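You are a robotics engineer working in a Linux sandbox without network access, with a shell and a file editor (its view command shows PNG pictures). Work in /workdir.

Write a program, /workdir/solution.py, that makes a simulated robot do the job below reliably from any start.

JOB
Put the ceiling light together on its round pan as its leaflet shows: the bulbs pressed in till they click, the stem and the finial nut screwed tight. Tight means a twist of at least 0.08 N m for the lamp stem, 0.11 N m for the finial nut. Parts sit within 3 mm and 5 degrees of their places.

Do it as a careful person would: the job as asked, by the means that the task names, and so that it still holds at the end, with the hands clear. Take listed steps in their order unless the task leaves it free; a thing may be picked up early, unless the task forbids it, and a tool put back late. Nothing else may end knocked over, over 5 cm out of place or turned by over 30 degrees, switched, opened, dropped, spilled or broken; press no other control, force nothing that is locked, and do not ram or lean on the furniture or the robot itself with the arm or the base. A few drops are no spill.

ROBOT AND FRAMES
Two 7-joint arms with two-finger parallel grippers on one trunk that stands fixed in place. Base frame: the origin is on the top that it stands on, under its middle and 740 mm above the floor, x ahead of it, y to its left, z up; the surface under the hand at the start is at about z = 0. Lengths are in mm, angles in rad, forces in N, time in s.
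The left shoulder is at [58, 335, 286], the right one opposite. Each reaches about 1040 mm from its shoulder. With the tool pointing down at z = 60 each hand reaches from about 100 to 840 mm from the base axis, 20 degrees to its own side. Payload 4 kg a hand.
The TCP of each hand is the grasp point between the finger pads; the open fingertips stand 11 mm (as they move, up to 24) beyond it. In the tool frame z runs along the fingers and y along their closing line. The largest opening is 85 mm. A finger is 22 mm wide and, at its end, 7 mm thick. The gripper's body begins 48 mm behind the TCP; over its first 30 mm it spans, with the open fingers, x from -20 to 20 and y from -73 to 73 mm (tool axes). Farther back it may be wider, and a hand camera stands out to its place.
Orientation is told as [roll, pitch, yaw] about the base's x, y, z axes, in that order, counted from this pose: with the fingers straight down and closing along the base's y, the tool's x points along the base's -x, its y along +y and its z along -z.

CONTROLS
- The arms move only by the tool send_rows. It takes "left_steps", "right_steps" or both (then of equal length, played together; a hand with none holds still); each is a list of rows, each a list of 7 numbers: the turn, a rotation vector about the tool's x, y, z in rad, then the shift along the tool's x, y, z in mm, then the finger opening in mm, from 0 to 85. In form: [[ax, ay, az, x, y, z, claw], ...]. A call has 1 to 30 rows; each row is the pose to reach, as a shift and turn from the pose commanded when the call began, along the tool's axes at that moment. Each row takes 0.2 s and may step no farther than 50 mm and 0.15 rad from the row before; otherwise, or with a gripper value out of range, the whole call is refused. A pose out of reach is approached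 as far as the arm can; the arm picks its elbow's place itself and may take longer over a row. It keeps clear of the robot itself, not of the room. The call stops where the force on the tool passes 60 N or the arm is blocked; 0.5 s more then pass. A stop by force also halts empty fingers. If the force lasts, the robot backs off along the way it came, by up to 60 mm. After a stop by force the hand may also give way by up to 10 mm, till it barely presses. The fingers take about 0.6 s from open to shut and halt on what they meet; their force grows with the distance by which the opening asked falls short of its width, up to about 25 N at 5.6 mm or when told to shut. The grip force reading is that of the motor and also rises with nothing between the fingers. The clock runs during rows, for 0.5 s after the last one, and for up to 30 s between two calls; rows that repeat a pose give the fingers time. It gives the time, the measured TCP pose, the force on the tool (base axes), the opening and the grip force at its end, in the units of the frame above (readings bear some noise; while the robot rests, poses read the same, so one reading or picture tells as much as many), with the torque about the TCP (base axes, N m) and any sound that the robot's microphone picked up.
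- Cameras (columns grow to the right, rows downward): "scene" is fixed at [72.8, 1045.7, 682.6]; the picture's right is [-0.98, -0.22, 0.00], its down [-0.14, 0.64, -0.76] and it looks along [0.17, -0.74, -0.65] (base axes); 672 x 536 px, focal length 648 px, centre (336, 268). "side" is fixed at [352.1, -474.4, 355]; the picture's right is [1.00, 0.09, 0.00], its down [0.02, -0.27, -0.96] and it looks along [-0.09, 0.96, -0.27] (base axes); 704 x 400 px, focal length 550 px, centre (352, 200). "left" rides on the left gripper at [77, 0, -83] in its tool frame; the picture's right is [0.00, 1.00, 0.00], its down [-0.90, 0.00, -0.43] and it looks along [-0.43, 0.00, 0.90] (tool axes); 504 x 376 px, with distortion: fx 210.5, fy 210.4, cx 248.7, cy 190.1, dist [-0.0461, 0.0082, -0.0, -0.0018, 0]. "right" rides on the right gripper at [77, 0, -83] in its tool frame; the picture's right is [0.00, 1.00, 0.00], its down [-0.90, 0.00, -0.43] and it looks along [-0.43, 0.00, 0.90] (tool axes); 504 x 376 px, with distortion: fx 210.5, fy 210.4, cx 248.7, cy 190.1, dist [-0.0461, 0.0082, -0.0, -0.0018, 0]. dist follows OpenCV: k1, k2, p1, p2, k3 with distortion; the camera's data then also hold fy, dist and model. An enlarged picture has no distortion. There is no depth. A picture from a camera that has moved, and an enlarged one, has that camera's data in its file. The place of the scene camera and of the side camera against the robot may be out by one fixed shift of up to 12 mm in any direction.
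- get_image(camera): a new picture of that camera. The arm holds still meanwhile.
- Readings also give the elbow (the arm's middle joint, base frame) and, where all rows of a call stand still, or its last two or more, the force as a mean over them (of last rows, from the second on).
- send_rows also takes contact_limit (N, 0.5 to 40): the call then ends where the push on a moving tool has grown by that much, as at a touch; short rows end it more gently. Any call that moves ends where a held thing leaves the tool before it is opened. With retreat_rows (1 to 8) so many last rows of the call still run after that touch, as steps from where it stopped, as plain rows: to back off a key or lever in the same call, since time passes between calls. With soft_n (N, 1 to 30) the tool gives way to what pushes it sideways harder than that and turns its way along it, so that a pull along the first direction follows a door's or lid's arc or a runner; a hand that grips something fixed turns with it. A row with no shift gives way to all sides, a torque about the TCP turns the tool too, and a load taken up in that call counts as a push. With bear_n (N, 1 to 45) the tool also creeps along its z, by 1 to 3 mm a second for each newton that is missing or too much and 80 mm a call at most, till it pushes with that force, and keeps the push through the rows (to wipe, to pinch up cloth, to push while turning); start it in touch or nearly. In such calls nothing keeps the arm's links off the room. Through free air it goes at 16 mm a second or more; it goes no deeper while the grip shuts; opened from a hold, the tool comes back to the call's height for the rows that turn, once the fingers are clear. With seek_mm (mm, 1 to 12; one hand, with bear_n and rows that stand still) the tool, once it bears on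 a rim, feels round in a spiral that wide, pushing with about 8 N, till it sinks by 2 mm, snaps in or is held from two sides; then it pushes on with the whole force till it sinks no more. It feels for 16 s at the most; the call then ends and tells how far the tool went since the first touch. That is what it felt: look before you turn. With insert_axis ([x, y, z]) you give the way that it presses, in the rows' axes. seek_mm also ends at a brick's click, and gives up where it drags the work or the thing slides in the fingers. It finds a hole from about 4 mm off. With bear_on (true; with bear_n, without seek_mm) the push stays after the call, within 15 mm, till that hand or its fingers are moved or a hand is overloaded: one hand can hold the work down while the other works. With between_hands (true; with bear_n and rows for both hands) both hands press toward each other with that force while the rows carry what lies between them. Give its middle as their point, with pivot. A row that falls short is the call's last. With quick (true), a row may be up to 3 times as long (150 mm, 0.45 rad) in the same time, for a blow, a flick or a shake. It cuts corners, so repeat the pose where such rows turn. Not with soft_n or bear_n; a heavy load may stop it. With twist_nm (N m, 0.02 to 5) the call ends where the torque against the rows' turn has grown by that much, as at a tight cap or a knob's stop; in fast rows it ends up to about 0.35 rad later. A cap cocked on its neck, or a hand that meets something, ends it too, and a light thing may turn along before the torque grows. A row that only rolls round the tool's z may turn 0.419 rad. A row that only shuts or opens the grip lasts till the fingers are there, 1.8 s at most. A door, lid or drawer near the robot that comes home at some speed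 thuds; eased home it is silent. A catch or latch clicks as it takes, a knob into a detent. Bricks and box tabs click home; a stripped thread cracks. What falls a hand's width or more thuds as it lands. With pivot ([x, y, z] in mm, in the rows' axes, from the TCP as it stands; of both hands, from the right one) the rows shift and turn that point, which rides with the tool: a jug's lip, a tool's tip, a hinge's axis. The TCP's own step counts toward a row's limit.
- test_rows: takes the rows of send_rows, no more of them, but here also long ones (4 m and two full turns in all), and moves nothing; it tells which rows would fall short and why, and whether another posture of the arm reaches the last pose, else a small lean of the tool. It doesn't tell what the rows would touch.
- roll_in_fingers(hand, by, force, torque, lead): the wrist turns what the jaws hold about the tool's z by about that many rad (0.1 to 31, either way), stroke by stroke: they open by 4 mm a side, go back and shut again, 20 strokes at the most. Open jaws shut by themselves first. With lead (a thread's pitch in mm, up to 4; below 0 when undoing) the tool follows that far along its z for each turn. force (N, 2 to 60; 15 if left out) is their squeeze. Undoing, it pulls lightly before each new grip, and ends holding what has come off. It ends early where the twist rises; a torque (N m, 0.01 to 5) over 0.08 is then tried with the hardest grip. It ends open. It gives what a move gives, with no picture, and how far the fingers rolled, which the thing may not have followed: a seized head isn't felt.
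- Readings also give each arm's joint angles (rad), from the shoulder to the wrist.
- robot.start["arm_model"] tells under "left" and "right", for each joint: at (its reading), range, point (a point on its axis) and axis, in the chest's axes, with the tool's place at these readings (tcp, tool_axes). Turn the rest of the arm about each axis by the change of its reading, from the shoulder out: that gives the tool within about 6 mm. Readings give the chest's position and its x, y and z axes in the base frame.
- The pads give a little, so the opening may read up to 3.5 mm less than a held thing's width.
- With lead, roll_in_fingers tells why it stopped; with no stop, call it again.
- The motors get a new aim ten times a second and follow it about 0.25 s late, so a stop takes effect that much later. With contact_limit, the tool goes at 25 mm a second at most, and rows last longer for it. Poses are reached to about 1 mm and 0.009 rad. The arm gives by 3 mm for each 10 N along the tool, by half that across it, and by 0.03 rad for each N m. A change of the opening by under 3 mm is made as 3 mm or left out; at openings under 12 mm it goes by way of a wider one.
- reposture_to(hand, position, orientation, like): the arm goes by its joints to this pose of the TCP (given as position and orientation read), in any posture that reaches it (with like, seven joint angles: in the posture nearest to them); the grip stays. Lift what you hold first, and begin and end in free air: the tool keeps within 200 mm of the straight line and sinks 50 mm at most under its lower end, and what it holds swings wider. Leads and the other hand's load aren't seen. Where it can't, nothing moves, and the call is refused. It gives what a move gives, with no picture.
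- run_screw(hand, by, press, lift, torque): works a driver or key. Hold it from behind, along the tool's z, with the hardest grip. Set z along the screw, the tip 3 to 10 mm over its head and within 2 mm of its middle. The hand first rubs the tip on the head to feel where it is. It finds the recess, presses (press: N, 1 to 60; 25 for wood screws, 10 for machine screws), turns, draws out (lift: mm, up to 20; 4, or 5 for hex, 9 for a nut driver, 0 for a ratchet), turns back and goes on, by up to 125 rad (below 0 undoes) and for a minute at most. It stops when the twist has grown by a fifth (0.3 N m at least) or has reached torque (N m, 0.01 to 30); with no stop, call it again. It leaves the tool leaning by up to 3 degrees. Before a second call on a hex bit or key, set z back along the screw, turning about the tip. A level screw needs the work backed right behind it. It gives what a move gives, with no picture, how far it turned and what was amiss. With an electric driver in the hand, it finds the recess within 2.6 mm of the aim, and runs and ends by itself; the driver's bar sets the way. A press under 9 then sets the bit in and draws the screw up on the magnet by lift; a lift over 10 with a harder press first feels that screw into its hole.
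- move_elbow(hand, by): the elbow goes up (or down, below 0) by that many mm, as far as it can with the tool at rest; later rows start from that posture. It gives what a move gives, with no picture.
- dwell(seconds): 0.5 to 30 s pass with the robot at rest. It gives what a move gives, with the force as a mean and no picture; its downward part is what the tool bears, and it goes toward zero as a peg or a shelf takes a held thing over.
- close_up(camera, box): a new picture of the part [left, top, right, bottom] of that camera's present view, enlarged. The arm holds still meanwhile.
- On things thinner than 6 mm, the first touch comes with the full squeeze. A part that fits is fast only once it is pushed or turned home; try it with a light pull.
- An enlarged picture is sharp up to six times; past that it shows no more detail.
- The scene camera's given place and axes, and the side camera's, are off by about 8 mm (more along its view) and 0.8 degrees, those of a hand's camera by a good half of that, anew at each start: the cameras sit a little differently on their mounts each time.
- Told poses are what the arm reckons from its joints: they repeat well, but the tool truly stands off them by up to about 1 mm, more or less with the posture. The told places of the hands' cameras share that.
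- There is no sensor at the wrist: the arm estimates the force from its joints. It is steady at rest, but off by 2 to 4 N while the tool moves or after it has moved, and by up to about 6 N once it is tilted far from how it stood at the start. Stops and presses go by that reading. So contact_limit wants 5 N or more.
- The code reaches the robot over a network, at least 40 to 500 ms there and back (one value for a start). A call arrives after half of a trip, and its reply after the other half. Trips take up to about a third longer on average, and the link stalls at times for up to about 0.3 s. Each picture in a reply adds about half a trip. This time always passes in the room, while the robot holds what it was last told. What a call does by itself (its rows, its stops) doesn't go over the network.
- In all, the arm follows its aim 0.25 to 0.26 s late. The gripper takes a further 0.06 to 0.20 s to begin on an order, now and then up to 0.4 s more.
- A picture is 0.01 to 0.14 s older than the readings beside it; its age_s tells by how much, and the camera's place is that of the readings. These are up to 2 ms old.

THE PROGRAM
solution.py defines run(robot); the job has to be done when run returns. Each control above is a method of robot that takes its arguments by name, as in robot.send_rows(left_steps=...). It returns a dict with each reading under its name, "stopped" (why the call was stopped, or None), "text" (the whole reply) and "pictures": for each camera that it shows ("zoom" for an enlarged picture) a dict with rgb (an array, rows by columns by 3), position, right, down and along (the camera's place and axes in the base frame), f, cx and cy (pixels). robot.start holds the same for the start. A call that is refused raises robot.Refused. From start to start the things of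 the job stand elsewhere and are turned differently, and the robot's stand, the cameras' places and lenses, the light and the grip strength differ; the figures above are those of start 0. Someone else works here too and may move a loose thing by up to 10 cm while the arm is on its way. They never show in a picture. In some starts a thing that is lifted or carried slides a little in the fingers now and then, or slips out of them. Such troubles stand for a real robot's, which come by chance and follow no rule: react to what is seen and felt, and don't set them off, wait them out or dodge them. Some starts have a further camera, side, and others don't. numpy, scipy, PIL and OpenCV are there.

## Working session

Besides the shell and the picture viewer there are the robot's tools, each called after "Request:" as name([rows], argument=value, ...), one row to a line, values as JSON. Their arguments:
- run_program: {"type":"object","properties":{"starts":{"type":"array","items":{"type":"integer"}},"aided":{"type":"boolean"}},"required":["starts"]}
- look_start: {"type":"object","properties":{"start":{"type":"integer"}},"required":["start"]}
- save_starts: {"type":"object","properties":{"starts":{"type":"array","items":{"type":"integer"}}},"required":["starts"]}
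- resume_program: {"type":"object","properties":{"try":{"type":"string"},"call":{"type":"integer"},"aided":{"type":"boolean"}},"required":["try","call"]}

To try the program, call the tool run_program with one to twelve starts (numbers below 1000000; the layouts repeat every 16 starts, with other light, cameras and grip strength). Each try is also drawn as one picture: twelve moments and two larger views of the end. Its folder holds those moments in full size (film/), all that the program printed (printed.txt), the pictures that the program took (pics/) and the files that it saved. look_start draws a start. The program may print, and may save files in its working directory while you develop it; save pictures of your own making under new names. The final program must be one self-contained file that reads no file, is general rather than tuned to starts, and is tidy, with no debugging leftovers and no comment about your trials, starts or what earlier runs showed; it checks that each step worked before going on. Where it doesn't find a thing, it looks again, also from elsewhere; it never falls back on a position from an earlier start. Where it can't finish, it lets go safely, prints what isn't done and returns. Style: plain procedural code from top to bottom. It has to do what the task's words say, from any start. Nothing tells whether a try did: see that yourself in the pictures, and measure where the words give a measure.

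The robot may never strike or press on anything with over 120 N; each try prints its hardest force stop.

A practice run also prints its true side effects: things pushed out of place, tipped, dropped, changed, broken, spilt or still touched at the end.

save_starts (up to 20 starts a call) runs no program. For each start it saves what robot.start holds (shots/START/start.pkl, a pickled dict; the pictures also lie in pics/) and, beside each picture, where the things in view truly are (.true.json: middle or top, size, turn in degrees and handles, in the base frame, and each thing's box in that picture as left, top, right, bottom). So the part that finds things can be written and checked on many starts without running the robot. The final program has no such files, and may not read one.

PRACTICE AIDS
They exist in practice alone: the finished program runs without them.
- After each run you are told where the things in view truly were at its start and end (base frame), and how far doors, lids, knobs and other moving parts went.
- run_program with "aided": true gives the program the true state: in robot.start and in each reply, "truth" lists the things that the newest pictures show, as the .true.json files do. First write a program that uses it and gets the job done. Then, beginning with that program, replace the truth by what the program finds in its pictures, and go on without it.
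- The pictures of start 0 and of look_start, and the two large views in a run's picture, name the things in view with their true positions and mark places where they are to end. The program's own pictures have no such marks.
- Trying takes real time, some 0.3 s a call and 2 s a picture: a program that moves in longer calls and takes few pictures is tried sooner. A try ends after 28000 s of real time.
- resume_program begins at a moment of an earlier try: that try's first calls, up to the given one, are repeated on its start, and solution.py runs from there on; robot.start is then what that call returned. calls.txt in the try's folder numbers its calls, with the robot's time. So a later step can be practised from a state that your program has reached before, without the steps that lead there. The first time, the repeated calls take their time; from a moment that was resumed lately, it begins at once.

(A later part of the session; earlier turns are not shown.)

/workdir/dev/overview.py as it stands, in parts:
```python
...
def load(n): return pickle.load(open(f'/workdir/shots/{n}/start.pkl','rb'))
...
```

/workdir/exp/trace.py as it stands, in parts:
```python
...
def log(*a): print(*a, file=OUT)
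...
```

View /workdir/view/a.png

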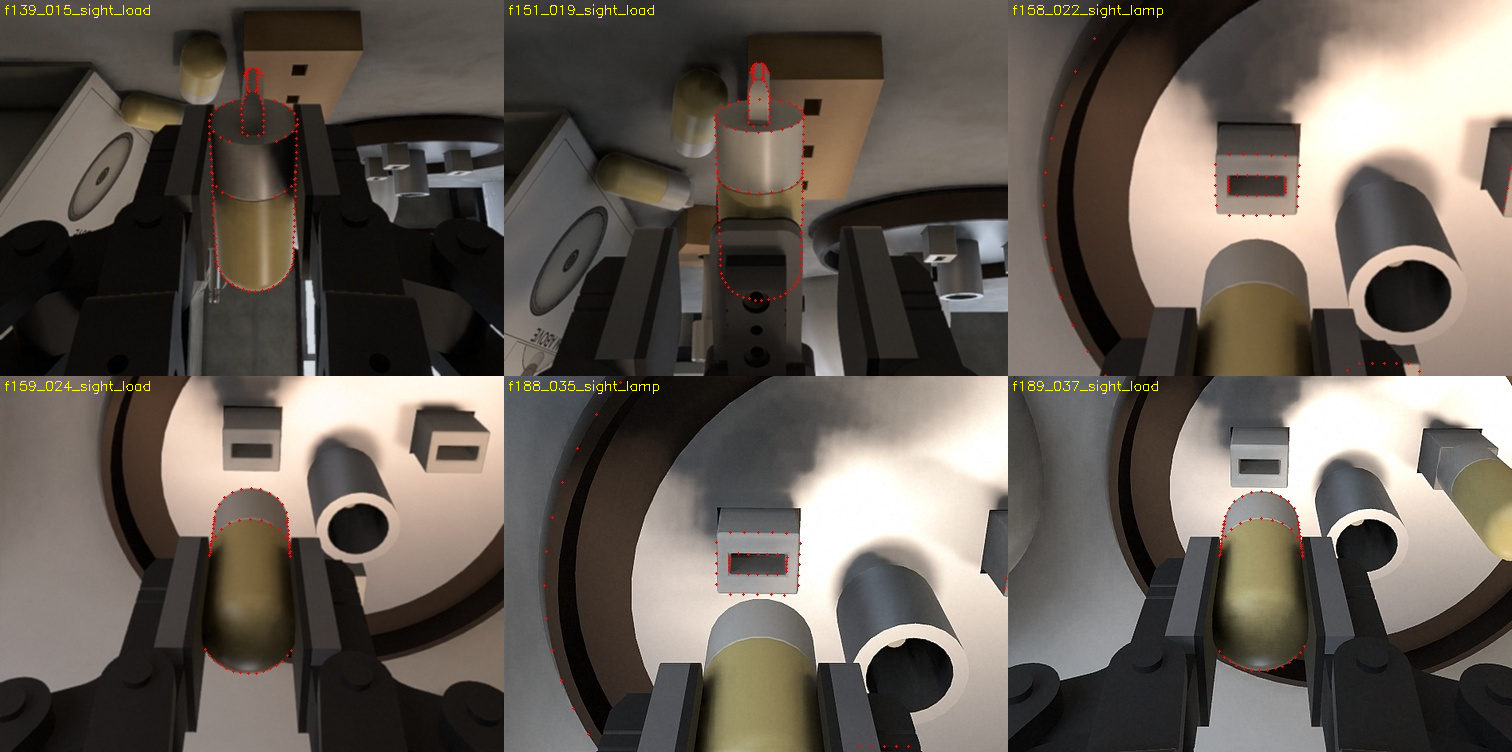

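```bash
cd /workdir; show() { n=$(grep -n -m1 "$2" runs/028_start$1/log.txt | cut -d: -f1); sed -n "$((n-$3)),$((n+$4))p" runs/028_start$1/log.txt | sed 's/send{.contact_limit.: /{/; s/stopped in row//; s/ q3.*q7 [-0-9.]*//; s/(.* hand): touch/T/' | grep -v "high " | cut -c1-140; echo; }; show 69 "high reflector" 32 90; grep mount runs/028_start69/log.txt
```

```text
      ring [337.8, 250.8, 4.5]
== pick ['reflector'] after call 99
   plan reflector [198.3, 197.8, 0.5] [-0.0, -0.0, 98.1]: cost 0.74 left width 29 spot None
   #100 190.9 send l [260.1, 698.9, 330.5] [0.0, 0.0, -2.24] w35.6 F[1.3, 0.6, -0.5]  
   #101 193.7 send l [283.5, 463.2, 330.5] [-0.13, -0.02, -2.89] w35.6 F[2.0, -0.1, 0.0]  
   #102 197.5 send l [200.2, 195.3, 330.5] [-0.01, -0.25, 1.98] w35.6 F[1.8, -0.3, -0.4]  
   #103 199.3 send l [200.8, 195.6, 120.1] [-0.0, -0.26, 1.98] w35.6 F[1.1, -1.2, -1.4]  
      fit f104_000_sight_part share 0.97 [197.3, 197.4, -0.4] [0.2, -0.3, 98.0] moved [-0.2, 0.4, -1.0]
   #105 200.9 send l [197.9, 195.5, 113.4] [-0.0, -0.25, 1.97] w35.6 F[1.9, 0.1, -0.6]  
   #106 206.2 {6} l [198.6, 195.5, 48.4] [-0.0, -0.25, 1.97] w35.6 F[0.7, -1.0, -1.2]  
   #107 207.6 send l [198.7, 195.5, 48.6] [-0.0, -0.25, 1.97] w28.8 F[0.8, -1.1, -0.4]  
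   #108 209.7 send l [198.7, 195.3, 93.3] [-0.0, -0.25, 1.97] w28.8 F[0.4, -3.9, -0.8]  
== fit_load ['left'] after call 108
   #109 218.1 send l [356.5, 397.4, 204.6] [0.06, -0.11, -1.98] w28.8 F[1.1, -0.2, -1.6]  
   #110 220.8 send l [413.2, 470.4, 204.1] [-0.0, -0.25, -1.35] w28.8 F[2.3, 1.0, -1.1]  
   #111 222.2 send l [412.5, 469.8, 202.3] [-0.0, -0.25, -1.36] w28.8 F[2.6, -0.2, -0.7]  
      fit f112_001_sight_lamp share 0.73 [273.8, 439.4, -0.8] [0.0, 0.0, -92.6] moved [-0.5, -0.8, -1.2]
      fit f113_002_sight_lamp share 0.55 [273.8, 439.3, -0.9] [0.0, 0.0, -92.6] moved [-0.0, -0.0, -0.0]
   #114 274.2 send l [273.7, 441.2, 204.4] [0.0, -0.26, -1.35] w28.8 F[1.7, -0.4, 0.0]  
   #115 276.2 send l [273.0, 441.2, 148.8] [0.0, -0.26, -1.36] w28.8 F[2.9, 2.3, -1.9]  
      fit f116_003_sight_load share 0.85 [273.5, 438.3, 100.1] [-0.1, -0.5, -92.4] moved [0.1, -0.7, 0.3]
      fit f116_004_sight_load share 0.85 [273.5, 438.3, 100.1] [-0.1, -0.5, -92.4] moved [-0.0, -0.0, 0.1]
      fit f116_005_sight_load share 0.85 [273.5, 438.3, 100.1] [-0.1, -0.5, -92.4] moved [-0.0, -0.0, 0.1]
      rel [9.9, -0.0, 47.6] [21.2, -164.6, -2.7]
   #117 278.6 send l [274.0, 441.5, 85.4] [-0.01, -0.25, -1.35] w28.8 F[1.7, -0.8, 0.7]  
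      fit f118_006_sight_load share 0.81 [273.7, 439.5, 37.0] [-0.4, 0.1, -92.2] moved [0.1, 0.0, 0.0]
      fit f118_007_sight_load share 0.81 [273.7, 439.5, 37.0] [-0.4, 0.1, -92.2] moved [0.1, 0.0, 0.0]
      fit f118_008_sight_load share 0.81 [273.7, 439.5, 37.0] [-0.4, 0.1, -92.2] moved [0.1, 0.0, 0.0]
      rel [9.9, 0.0, 47.6] [21.0, -164.7, -2.6]
      fit f119_009_hover share 0.61 [274.2, 439.2, -0.2] [0.0, 0.0, -92.5] moved [0.4, -0.1, 0.7]
   #120 281.8 send l [274.2, 441.7, 82.3] [0.0, -0.24, -1.36] w28.8 F[3.0, 0.3, 1.7]  
   #121 283.4 {6} l [273.9, 441.3, 78.7] [-0.0, -0.24, -1.36] w28.8 F[0.1, -0.4, 2.7]  3 T 
   #122 284.5 send l [274.1, 441.6, 82.9] [0.0, -0.24, -1.36] w28.8 F[1.3, 1.7, 0.7]  
   #123 285.9 send l [274.0, 441.6, 82.6] [0.0, -0.24, -1.35] w28.8 F[1.7, 1.3, 1.1]  
   #124 287.6 {6} l [274.5, 442.5, 78.5] [0.0, -0.25, -1.36] w28.8 F[2.2, 1.6, 0.6]  4 T 
   #125 288.8 send l [274.8, 441.5, 83.3] [0.0, -0.24, -1.35] w28.8 F[1.6, 1.9, -1.8]  
   #126 290.7 send l [272.8, 440.1, 82.3] [0.0, -0.24, -1.36] w28.8 F[1.4, 2.6, -0.9]  
   #127 292.3 {6} l [272.4, 440.0, 78.6] [-0.0, -0.25, -1.36] w28.8 F[-0.3, 1.7, 0.4]  3 T 
   #128 293.5 send l [272.8, 440.3, 83.0] [0.0, -0.24, -1.36] w28.8 F[1.5, 1.2, 0.1]  
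   #129 294.9 send l [274.7, 440.2, 82.8] [0.01, -0.24, -1.36] w28.8 F[1.6, -1.2, 0.9]  
   #130 296.6 {6} l [275.2, 440.3, 78.2] [0.0, -0.24, -1.36] w28.8 F[3.4, 0.5, -1.9]  4 T 
   #131 297.8 send l [275.1, 440.5, 82.8] [0.0, -0.24, -1.36] w28.8 F[2.8, 0.1, -0.8]  
   #132 299.2 send l [273.9, 442.5, 82.4] [0.0, -0.24, -1.36] w28.8 F[1.8, 0.5, -0.8]  
   #133 300.8 {6} l [273.7, 442.3, 78.5] [0.0, -0.24, -1.36] w28.8 F[1.1, -0.3, 0.9]  3 T 
   #134 302.1 send l [273.5, 442.9, 82.7] [0.0, -0.24, -1.36] w28.8 F[1.8, 0.3, 0.1]  
   #135 303.5 send l [272.3, 440.4, 83.0] [0.0, -0.24, -1.36] w28.8 F[1.9, 0.1, -1.3]  
   #136 305.2 {6} l [272.2, 439.6, 78.6] [0.0, -0.25, -1.36] w28.8 F[1.9, -0.1, 2.0]  4 T 
   #137 306.8 send l [272.0, 440.1, 82.9] [0.0, -0.24, -1.36] w28.8 F[2.5, -1.0, -1.7]  
   #138 308.2 send l [276.2, 442.0, 82.5] [0.0, -0.24, -1.36] w28.8 F[1.5, -0.2, -1.8]  
   #139 309.8 {6} l [275.4, 442.2, 78.6] [0.0, -0.25, -1.36] w28.8 F[1.1, 0.1, 0.6]  3 T 
   #140 311.1 send l [276.2, 441.7, 82.5] [0.0, -0.24, -1.36] w28.8 F[3.0, 0.0, -1.6]  
   #141 312.5 send l [272.8, 441.8, 82.0] [0.0, -0.24, -1.36] w28.8 F[4.0, 0.1, 0.2]  
   #142 314.1 {6} l [271.9, 441.1, 78.4] [0.0, -0.25, -1.36] w28.8 F[2.2, 0.5, 0.2]  3 T 
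   #143 315.3 send l [272.7, 441.8, 82.9] [0.0, -0.24, -1.36] w28.8 F[1.6, -0.1, -1.2]  
!! TROUBLE in set_on_lamp: the reflector didn't go down into its place
== take_stock [] after call 143
   #144 316.7 send l [272.6, 442.1, 142.5] [-0.0, -0.24, -1.36] w28.8 F[2.1, 0.1, -1.2]  
== fit_load ['left'] after call 144
   #145 319.2 send l [411.6, 471.5, 202.9] [-0.01, -0.24, -1.36] w28.8 F[2.9, -0.6, -0.3]  
   #146 320.4 send l [411.9, 471.5, 203.6] [-0.01, -0.24, -1.36] w28.8 F[2.6, -0.5, 0.5]  
      fit f147_010_sight_lamp share 0.77 [273.5, 439.5, -1.0] [0.0, 0.0, -92.6] moved [-0.7, -0.7, -0.8]
      fit f148_011_sight_lamp share 0.57 [273.5, 439.5, -1.0] [0.0, 0.0, -92.6] moved [0.0, -0.0, -0.0]
   #149 324.2 send l [272.9, 440.8, 204.7] [0.01, -0.25, -1.36] w28.8 F[1.0, 0.3, -0.9]  
   #150 325.6 send l [273.1, 441.3, 147.4] [0.0, -0.25, -1.36] w28.8 F[2.5, -1.3, -0.1]  
      fit f151_012_sight_load share 0.84 [273.2, 439.1, 99.3] [-0.1, -0.4, -92.4] moved [-0.1, -0.2, 0.4]
      fit f151_013_sight_load share 0.84 [273.2, 439.1, 99.3] [-0.1, -0.4, -92.4] moved [-0.1, -0.2, 0.4]
      fit f151_014_sight_load share 0.84 [273.2, 439.1, 99.3] [-0.1, -0.4, -92.4] moved [-0.1, -0.2, 0.4]
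      rel [9.7, -0.1, 47.3] [21.0, -165.0, -2.8]
   #152 328.0 send l [273.4, 440.6, 84.3] [-0.0, -0.24, -1.36] w28.8 F[1.0, -1.2, 1.2]  
      fit f153_015_sight_load share 0.80 [273.5, 438.2, 36.7] [-0.2, 0.2, -92.1] moved [0.0, -0.1, -0.0]
      fit f153_016_sight_load share 0.80 [273.5, 438.2, 36.7] [-0.2, 0.2, -92.1] moved [0.0, -0.1, -0.0]
      fit f153_017_sight_load share 0.81 [273.5, 438.2, 36.7] [-0.2, 0.2, -92.1] moved [0.1, -0.6, 0.4]
      rel [9.6, -0.1, 47.4] [20.4, -165.0, -2.8]
      fit f154_018_hover share 0.59 [274.2, 439.1, -0.2] [0.0, 0.0, -92.8] moved [0.7, -0.4, 0.8]
   #155 331.1 send l [274.5, 441.9, 82.1] [-0.0, -0.24, -1.38] w28.8 F[1.7, 0.1, 1.0]  
   #156 332.8 {6} l [274.4, 441.4, 77.5] [-0.0, -0.24, -1.38] w28.8 F[2.0, -2.3, 0.1]  4 T 
   #157 334.0 send l [274.3, 441.8, 83.0] [0.0, -0.24, -1.38] w28.8 F[0.7, -1.2, -0.8]  
   #158 335.4 send l [274.0, 441.7, 82.5] [0.01, -0.25, -1.38] w28.8 F[1.4, -0.9, -1.3]  
   #159 337.0 {6} l [274.3, 441.6, 78.0] [0.01, -0.25, -1.38] w28.8 F[0.0, -0.6, 0.6]  3 T 
   #160 338.2 send l [274.5, 441.9, 82.0] [0.01, -0.25, -1.38] w28.8 F[1.1, -0.3, -1.1]  
   #161 339.6 send l [272.4, 441.8, 81.4] [0.01, -0.24, -1.38] w28.8 F[0.6, 1.9, -1.2]  
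   #162 341.7 {6} l [272.5, 441.4, 78.2] [0.01, -0.24, -1.38] w28.8 F[2.8, -2.1, 1.2]  3 T 
   #163 342.9 send l [272.4, 441.5, 82.2] [0.01, -0.24, -1.38] w28.8 F[1.6, -1.7, -0.2]  
   #164 344.2 send l [275.1, 439.7, 82.0] [-0.0, -0.24, -1.37] w28.8 F[1.3, -2.4, 0.3]  
   #165 347.5 {6} l [274.6, 439.9, 56.1] [0.0, -0.24, -1.37] w28.8 F[1.8, 2.0, 1.8]  11 T 
   #166 349.1 send l [274.6, 439.8, 56.1] [0.0, -0.24, -1.37] w36.8 F[2.4, 1.3, -1.0]  
   #167 350.5 send l [275.0, 440.1, 126.4] [0.01, -0.24, -1.37] w36.8 F[2.2, -0.4, -1.7]  
      fit f168_019_sight_lamp share 0.73 [274.4, 439.0, -0.3] [0.0, 0.0, -92.6] moved [0.3, -0.1, -0.0]
      fit f169_020_sight_lamp share 0.72 [274.3, 439.1, -0.3] [0.0, 0.0, -92.6] moved [-0.1, 0.1, -0.0]
      fit f170_021_sight_part share 0.75 [274.7, 437.9, 7.8] [-0.1, -0.2, -101.6] moved [0.3, 0.4, 0.1]
== pick ['bulb'] after call 170
   plan bulb [456.1, 281.9, 9.7] [26.8, 111.5, 112.8]: cost 3.98 left width 21.0 spot [190.  50.]
   plan bulb [433.5, 357.9, 9.9] [62.4, 77.7, 78.8]: cost 5.28 left width 60.8 spot [164.  35.]
   plan bulb [404.9, 102.3, 11.1] [90.9, 16.1, 15.7]: cost 3.24 right width 21.0 spot [345. 146.]
   #171 359.7 send l [261.9, 700.6, 329.8] [0.0, -0.0, -2.24] w36.8 F[0.9, -2.6, 1.6]  
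   #172 361.3 send l [261.9, 700.1, 330.0] [0.0, -0.0, -2.24] w36.8 F[0.9, -2.6, 1.7]  
   #173 363.1 send r [259.4, -699.7, 330.7] [0.0, 0.0, 2.24] w27.6 F[-1.1, -0.1, -1.2]  
   #174 368.0 send r [333.0, -305.2, 328.6] [0.11, -0.04, -2.44] w27.6 F[-0.2, 0.1, -1.9]  
   #175 372.6 send r [407.1, 88.2, 325.8] [-0.0, -0.22, -1.22] w27.6 F[-1.8, 1.0, 0.3]  
   #176 374.8 send r [411.4, 87.6, 97.7] [0.0, -0.22, -1.22] w27.6 F[-0.2, 0.2, -0.1]  
      fit f177_022_sight_part share 0.96 [402.0, 100.9, 10.4] [86.7, -54.6, 84.6] moved [0.1, -0.1, -0.7]
   #178 377.9 send r [407.6, 88.3, 91.9] [-0.0, -0.25, -1.16] w27.6 F[0.0, -0.7, -0.3]  
   #179 384.1 {6} r [408.1, 88.7, 27.6] [-0.0, -0.25, -1.16] w27.6 F[-0.4, 1.3, -0.1]  
   #180 386.3 send r [408.0, 88.6, 27.5] [-0.0, -0.25, -1.16] w20.7 F[-0.5, 1.3, 0.3]  
   #181 387.5 send r [407.2, 88.2, 72.4] [-0.0, -0.25, -1.16] w20.7 F[-0.8, -0.5, -1.7]  
== put_down ['right'] after call 181
   #182 391.6 send r [337.1, 135.0, 162.8] [0.0, -0.26, -2.1] w20.7 F[-0.7, 1.1, -1.4]  
   #183 393.3 send r [336.8, 134.8, 57.4] [0.0, -0.25, -2.09] w20.7 F[-1.5, 0.8, -0.2]  
   #184 396.9 {6} r [336.7, 134.7, 27.6] [0.0, -0.26, -2.09] w20.7 F[-0.8, 2.4, 2.3]  13 T 
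   #185 398.5 send r [336.7, 134.7, 27.5] [0.0, -0.26, -2.09] w28.8 F[-0.6, 2.4, 1.4]  
   #186 399.9 send r [336.5, 134.6, 87.7] [0.0, -0.25, -2.09] w28.3 F[-0.8, 2.2, -2.3]  

   mount ['left'] True [1.2, -1.1, 9.4] [0.5, 0.0, -0.0]
   mount ['right'] True [-1.1, 0.9, 0.8] [0.2, 0.2, 0.1]
```

```bash
cd /workdir; show() { n=$(grep -n -m1 "$2" runs/028_start$1/log.txt | cut -d: -f1); sed -n "$((n-$3)),$((n+$4))p" runs/028_start$1/log.txt | sed 's/send{.contact_limit.: /{/; s/stopped in row//; s/ q3.*q7 [-0-9.]*//; s/(.* hand): touch/T/' | grep -E "fit|rel|high|==|\{6" | cut -c1-140; echo; }; show 69 "high dome" 16 22; show 69 "high ring" 12 28; show 68 "high stem" 12 12; show 66 "high stem" 10 6;  show 72 "high dome" 14 10; grep mount runs/028_start*/log.txt
```

```text
== fit_load ['left'] after call 370
      fit f374_071_sight_lamp share 0.69 [273.9, 444.2, -0.4] [0.0, -0.0, -97.5] moved [-0.3, 0.1, -0.0]
      fit f375_072_sight_lamp share 0.50 [273.6, 444.3, -0.4] [0.0, -0.0, -97.9] moved [-0.3, 0.1, -0.0]
      fit f378_073_sight_load share 0.98 [273.2, 443.6, 169.1] [0.1, 0.1, -37.8] moved [0.2, 0.1, 0.0]
      fit f378_074_sight_load share 0.98 [273.3, 443.7, 169.2] [0.1, 0.0, -37.8] moved [-0.3, -0.1, -0.7]
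      fit f378_075_sight_load share 0.98 [273.3, 443.7, 169.2] [0.1, 0.0, -37.8] moved [-0.3, -0.1, -0.7]
      rel [0.2, -0.1, 122.2] [-155.8, -90.0, 0.1]
   #380 940.0 {6} l [274.9, 444.3, 164.4] [0.0, -0.0, -2.75] w38.0 F[1.4, -2.8, 0.2]  6 T 
   high dome 34.6
   #383 944.6 {6} l [274.3, 445.4, 164.7] [0.0, -0.0, -2.75] w38.0 F[0.7, -0.2, 1.9]  5 T 
   high dome 34.9
   #386 949.1 {6} l [271.8, 444.8, 164.9] [0.0, -0.0, -2.76] w38.0 F[1.7, -1.0, 1.4]  5 T 
   high dome 35.1
   #389 956.0 {6} l [275.3, 442.6, 130.1] [0.0, -0.0, -2.76] w38.0 F[0.4, -0.4, 0.5]  17 T 
   high dome 0.3
      fit f392_076_sight_lamp share 0.65 [275.1, 443.2, -0.4] [0.0, -0.0, -93.6] moved [0.5, -0.1, 0.0]
      fit f393_077_sight_lamp share 0.41 [273.8, 442.9, -0.4] [0.0, -0.0, -93.6] moved [-1.2, -0.3, -0.0]
      fit f394_078_sight_part share 0.93 [274.9, 443.1, 7.2] [0.0, -0.0, -33.6] moved [0.3, 0.2, -0.4]
== pick ['ring'] after call 394

== fit_load ['left'] after call 403
      fit f406_080_sight_lamp share 0.61 [274.9, 443.1, -0.4] [0.0, -0.0, -95.1] moved [0.1, 0.2, 0.0]
      fit f407_081_sight_lamp share 0.23 [275.2, 443.5, -0.4] [0.0, -0.0, -95.1] moved [0.3, 0.4, 0.0]
      fit f408_082_sight_load share 0.79 [274.8, 442.5, 200.1] [0.4, -0.2, 41.1] moved [0.4, 0.2, 0.7]
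      fit f408_083_sight_load share 0.81 [274.9, 442.6, 200.2] [0.4, -0.2, 41.1] moved [-0.2, -0.1, 0.1]
      fit f408_084_sight_load share 0.81 [274.9, 442.6, 200.2] [0.4, -0.2, 41.1] moved [-0.2, -0.1, 0.1]
      rel [2.8, -0.0, 23.2] [177.2, -23.3, -11.0]
   #410 994.8 {6} l [276.5, 444.0, 164.9] [0.0, -0.13, -2.7] w41.6 F[0.0, -1.2, 1.2]  4 T 
   high ring 16.0
   #413 999.7 {6} l [274.6, 443.6, 155.0] [0.0, -0.12, -2.7] w41.6 F[2.7, 0.1, 0.8]  7 T 
   high ring 6.1
   #416 1004.7 {6} l [274.9, 443.6, 155.0] [-0.0, -0.13, -2.7] w41.6 F[0.8, 0.7, -0.5]  7 T 
   high ring 6.1
   #419 1008.9 {6} l [276.5, 443.0, 164.8] [-0.0, -0.12, -2.7] w41.6 F[1.9, 0.6, 1.0]  3 T 
   high ring 15.9
   #422 1013.9 {6} l [274.6, 444.0, 154.8] [0.0, -0.13, -2.71] w41.6 F[1.7, -1.4, 1.4]  7 T 
   high ring 5.9
      fit f425_085_sight_lamp share 0.88 [273.8, 443.0, -0.4] [0.0, -0.0, -103.7] moved [-0.4, -0.5, -0.0]
      fit f426_086_sight_lamp share 0.56 [273.4, 442.6, -0.4] [0.0, -0.0, -103.7] moved [-0.4, -0.4, -0.0]
      fit f427_087_sight_part share 0.80 [273.8, 443.2, 126.1] [-0.0, -0.2, 31.3] moved [0.4, -0.2, 0.5]
== pick ['finial'] after call 427
      fit f431_088_sight_part share 0.82 [408.4, 767.2, 12.9] [100.1, 10.3, 77.6] moved [0.8, -0.4, -0.6]

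== fit_load ['left'] after call 341
      fit f344_054_sight_lamp share 0.66 [277.9, 495.0, 1.6] [0.0, -0.0, -89.4] moved [-0.1, -0.3, -0.0]
      fit f345_055_sight_lamp share 0.39 [278.5, 495.4, 1.6] [0.0, -0.0, -89.3] moved [0.6, 0.4, 0.0]
      fit f346_056_sight_load share 0.85 [277.4, 496.0, 79.8] [1.2, -0.4, 16.0] moved [-0.5, 0.7, -2.0]
      fit f346_057_sight_load share 0.85 [277.4, 496.0, 79.8] [1.2, -0.4, 16.0] moved [-1.8, -0.1, -2.8]
      fit f346_058_sight_load share 0.85 [277.4, 496.0, 79.8] [1.2, -0.4, 16.0] moved [-1.8, -0.1, -2.8]
      rel [-0.1, -0.8, 87.9] [-177.5, -23.4, 1.4]
   #348 849.1 {6} l [280.4, 497.3, 135.1] [0.02, -0.02, -2.61] w22.3 F[-0.8, 1.1, 0.2]  4 T 
   high stem 25.7
   #351 854.0 {6} l [280.1, 497.0, 134.6] [0.02, -0.02, -2.61] w22.3 F[-0.6, 1.6, -0.5]  4 T 
   high stem 25.1
   #354 860.7 {6} l [278.1, 495.5, 107.0] [0.01, -0.02, -2.61] w22.3 F[-1.2, 1.7, 0.3]  14 T 
   high stem -2.4

      fit f257_053_sight_lamp share 0.75 [226.7, 101.1, 0.0] [-0.0, -0.0, 10.0] moved [-0.5, -0.3, -0.0]
      fit f258_054_sight_lamp share 0.39 [226.9, 101.6, 0.0] [-0.0, -0.0, 10.0] moved [0.2, 0.4, -0.0]
      fit f259_055_sight_load share 0.80 [227.4, 98.9, 79.8] [0.2, -0.5, 39.3] moved [0.1, -0.5, -0.8]
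      fit f259_056_sight_load share 0.81 [227.4, 98.9, 79.8] [0.2, -0.5, 39.3] moved [-0.1, -1.2, -1.6]
      fit f259_057_sight_load share 0.82 [227.4, 98.9, 79.4] [0.4, -0.7, 39.3] moved [0.9, 1.6, 4.0]
      rel [-0.5, 0.3, 86.7] [173.7, 46.5, -0.9]
   #261 514.7 {6} r [226.7, 103.6, 113.9] [-0.01, -0.0, -1.92] w21.8 F[0.2, -1.8, -0.4]  10 T 
   high stem 7.3
   #264 520.3 {6} r [226.8, 101.9, 106.3] [-0.01, -0.0, -1.92] w21.5 F[0.7, -1.2, 0.9]  14 T 
   high stem -0.3

== fit_load ['left'] after call 324
      fit f327_072_sight_lamp share 0.77 [260.2, 150.7, -0.5] [-0.0, 0.0, -91.5] moved [0.2, 0.4, 0.0]
      fit f328_073_sight_lamp share 0.60 [260.4, 150.9, -0.5] [0.0, 0.0, -90.9] moved [0.2, 0.1, -0.0]
      fit f331_074_sight_load share 0.98 [259.5, 152.8, 169.4] [0.0, 0.1, -61.2] moved [-0.8, 0.9, 0.2]
      fit f331_075_sight_load share 0.98 [259.6, 152.7, 169.4] [0.0, 0.1, -61.2] moved [-0.7, 0.8, -0.5]
      fit f331_076_sight_load share 0.98 [259.6, 152.7, 169.4] [0.0, 0.1, -61.2] moved [-0.7, 0.8, -0.5]
      rel [-1.2, 0.0, 122.1] [178.4, 23.5, 0.5]
   #333 899.0 {6} l [260.5, 149.6, 154.5] [0.0, 0.0, 2.34] w37.2 F[0.2, 0.8, 1.7]  9 T 
   high dome 24.9
   #336 906.7 {6} l [261.7, 151.3, 130.3] [0.0, 0.0, 2.34] w37.2 F[-1.4, 0.7, -0.9]  17 T 
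   high dome 0.7
      fit f339_077_sight_lamp share 0.76 [261.3, 152.1, -0.5] [0.0, 0.0, -96.6] moved [-0.1, 0.2, 0.0]
      fit f340_078_sight_lamp share 0.41 [260.7, 152.1, -0.5] [0.0, 0.0, -96.6] moved [-0.6, 0.0, 0.0]
      fit f341_079_sight_part share 0.91 [261.2, 152.1, 7.4] [-0.0, -0.0, -66.6] moved [-0.3, -0.0, -0.1]
== pick ['ring'] after call 341

runs/028_start64/log.txt:   mount ['left'] True [2.2, 3.7, -3.5] [-0.1, -0.1, 0.2]
runs/028_start64/log.txt:   mount ['right'] True [-1.8, -5.9, -1.4] [-0.2, -0.2, -0.1]
runs/028_start65/log.txt:   mount ['left'] True [3.2, 5.4, 5.0] [0.0, -0.1, -0.4]
runs/028_start65/log.txt:   mount ['right'] True [-1.0, 0.5, 0.1] [-0.3, -0.2, -0.6]
runs/028_start66/log.txt:   mount ['left'] True [2.5, -4.4, -3.5] [0.3, -0.4, -0.5]
runs/028_start66/log.txt:   mount ['right'] True [3.3, -0.4, 2.4] [0.1, -0.1, -0.0]
runs/028_start67/log.txt:   mount ['left'] True [-1.6, 1.9, -4.0] [0.2, 0.0, -0.3]
runs/028_start67/log.txt:   mount ['right'] True [-0.2, -0.9, -7.1] [-0.3, -0.3, -0.5]
runs/028_start68/log.txt:   mount ['left'] True [-5.0, 5.1, 2.2] [0.2, -0.2, -0.3]
runs/028_start68/log.txt:   mount ['right'] True [-0.4, -0.7, -5.2] [0.3, 0.1, -0.6]
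runs/028_start69/log.txt:   mount ['left'] True [1.2, -1.1, 9.4] [0.5, 0.0, -0.0]
runs/028_start69/log.txt:   mount ['right'] True [-1.1, 0.9, 0.8] [0.2, 0.2, 0.1]
runs/028_start70/log.txt:   mount ['left'] True [1.0, -4.5, -0.9] [0.2, -0.1, -0.5]
runs/028_start70/log.txt:   mount ['right'] True [1.2, 4.2, -7.2] [0.2, 0.1, 0.2]
runs/028_start71/log.txt:   mount ['left'] True [3.5, -0.8, 1.8] [0.4, 0.0, 0.0]
runs/028_start71/log.txt:   mount ['right'] True [-3.3, 4.1, 4.7] [-0.3, -0.3, 0.2]
runs/028_start72/log.txt:   mount ['left'] True [0.6, 5.0, 2.8] [0.0, -0.2, 0.0]
runs/028_start72/log.txt:   mount ['right'] True [0.4, 5.1, 1.4] [-0.2, 0.3, 0.1]
runs/028_start73/log.txt:   mount ['left'] True [-4.9, 4.3, 1.8] [-0.1, -0.1, -0.3]
runs/028_start73/log.txt:   mount ['right'] True [-3.2, 4.7, 12.1] [0.2, 0.2, -0.0]
runs/028_start74/log.txt:   mount ['left'] True [0.8, 0.7, -8.9] [0.2, 0.4, -0.2]
runs/028_start74/log.txt:   mount ['right'] True [1.8, -0.9, -0.5] [-0.0, -0.3, 0.3]
runs/028_start75/log.txt:   mount ['left'] True [4.4, -1.0, 9.9] [0.2, -0.1, 0.2]
runs/028_start75/log.txt:   mount ['right'] True [0.7, -0.6, -4.6] [-0.0, 0.1, 0.4]
```

```bash
cd /workdir; cat > dev/panz.py <<'E'
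exec(open('/workdir/dev/env.py').read())
for run in sorted(glob.glob('/workdir/runs/' + sys.argv[1])):
    if not os.path.exists(run + '/log.pkl') or run.endswith('026_start37'): continue
    F = [e for e in pickle.load(open(run + '/log.pkl', 'rb'))['fits'] if e['name'].endswith(('sight_lamp', 'hover')) and len(e['fitted']) < 5]
    print(run[-11:], ' '.join(f"{len(e['fitted'])}{e['hand'][0]}:{e['pose'][2, 3]:.1f}" for e in F))
E
python3 dev/panz.py "02[78]*"; for f in runs/028*/log.txt; do grep " roll " $f | sed "s/.*q7 [-0-9.]*//; s/the twist at the wrist rose to the torque asked for/T/; s/{'fingers rolled': //; s/, 'strokes.*//" | tr '\n' ' '; echo; done
```

```text
027_start48 0r:-0.7 0r:-0.8 0r:0.1 1r:0.0 1r:0.0 1l:-0.7 1l:-0.6 1l:-0.6 1l:-0.5 2r:0.5 2r:0.3 2r:0.3 2r:0.1 3r:0.1 3r:0.0 4r:0.0 4r:0.0 4r:0.0 4r:0.0
027_start52 0l:-0.7 0l:-0.8 0l:-0.6 1l:-0.6 1l:-0.7 1l:-0.0 1l:-0.1 1l:0.1 1l:-0.0 2l:0.4 2l:0.2 3r:0.7 3r:-0.5 4l:-0.5 4l:-0.5
027_start53 0l:-0.2 0l:-0.0 0l:0.1 1l:-0.1 1l:-0.1 1l:0.1 1l:-0.1 1l:0.2 1l:0.1 2l:-0.1 2l:-0.1 3l:-0.5 3l:-0.5 3l:0.3 3l:0.0 4l:0.0 4l:0.0 4l:0.0 4l:0.0
027_start58 0l:-0.4 0l:-0.4 0l:-0.5 1l:-0.6 1l:-0.7 1l:-0.4 1l:-0.4 1l:-0.4 1l:-0.4 2r:0.0 2r:-0.1 3l:0.1 3l:-0.6 3l:0.1 3l:-0.2 4l:-0.2 4l:-0.2 4l:-0.2 4l:-0.2
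028_start66 0l:-1.3 0l:-1.1 0l:0.1 1l:-0.3 1l:-0.3 1l:-0.2 1l:-0.4 2l:0.3 2l:-0.1 3l:0.3 3l:0.0 4r:0.0 4r:0.0
028_start68 0l:-0.6 0l:-0.5 0l:-0.2 1l:0.2 1l:0.1 1l:-0.4 1l:-0.5 2r:1.3 2r:1.4 3r:1.7 3r:1.6 4l:1.6 4l:1.6
028_start69 0l:-0.8 0l:-0.9 0l:-0.2 0l:-1.0 0l:-1.0 0l:-0.2 1l:-0.3 1l:-0.3 1l:-0.9 1l:-0.7 2l:-0.4 2l:-0.5 3l:-0.3 3l:-0.4 4l:-0.4 4l:-0.4
028_start70 0l:0.0 0l:0.1 0l:0.1 1l:-0.4 1l:-0.5 1l:-0.4 1l:-0.4 1l:-0.1 1l:-0.3 2l:-0.0 2l:-0.5 3l:0.1 3l:-0.2 3l:0.1 3l:-0.1 4l:-0.1 4l:-0.1
028_start71 0l:-0.7 0l:-0.7 0l:-0.1 1l:-0.6 1l:-0.7 1l:-0.5 1l:-0.5 2l:-0.4 2l:-0.5 3r:0.1 3r:0.1 4r:0.1 4r:0.1
028_start72 0l:-0.2 0l:-0.3 0l:0.0 1l:-0.2 1l:-0.3 1r:-0.1 1r:-0.1 2l:-0.1 2l:-0.3 2l:-0.3 2l:-0.4 3r:-0.3 3r:-0.5 4r:-0.5 4r:-0.5
028_start75 0l:-0.4 0l:-0.4 0l:0.4 1l:0.2 1l:0.1 1r:-0.4 1r:-0.4 2l:-0.0 2l:-0.2 3r:0.1 3r:-0.1 4r:-0.1 4r:-0.1


  10.001  T 8.412   10.001   10.001   10.001  T 0.646 

  10.001  T 8.378   10.001   10.001   10.001  T 0.646 
  10.001  T 8.57   10.001   10.001   10.001  T 0.489 
  10.001  T 8.482   10.001   10.001   10.001  T 0.646 
  10.001  T 8.412   10.001   10.001   10.001  T 0.663 
  10.001  T 8.412   10.001   10.001   10.001  T 0.646 


  10.001  T 8.587   10.001   10.001   10.001  T 0.646 
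```

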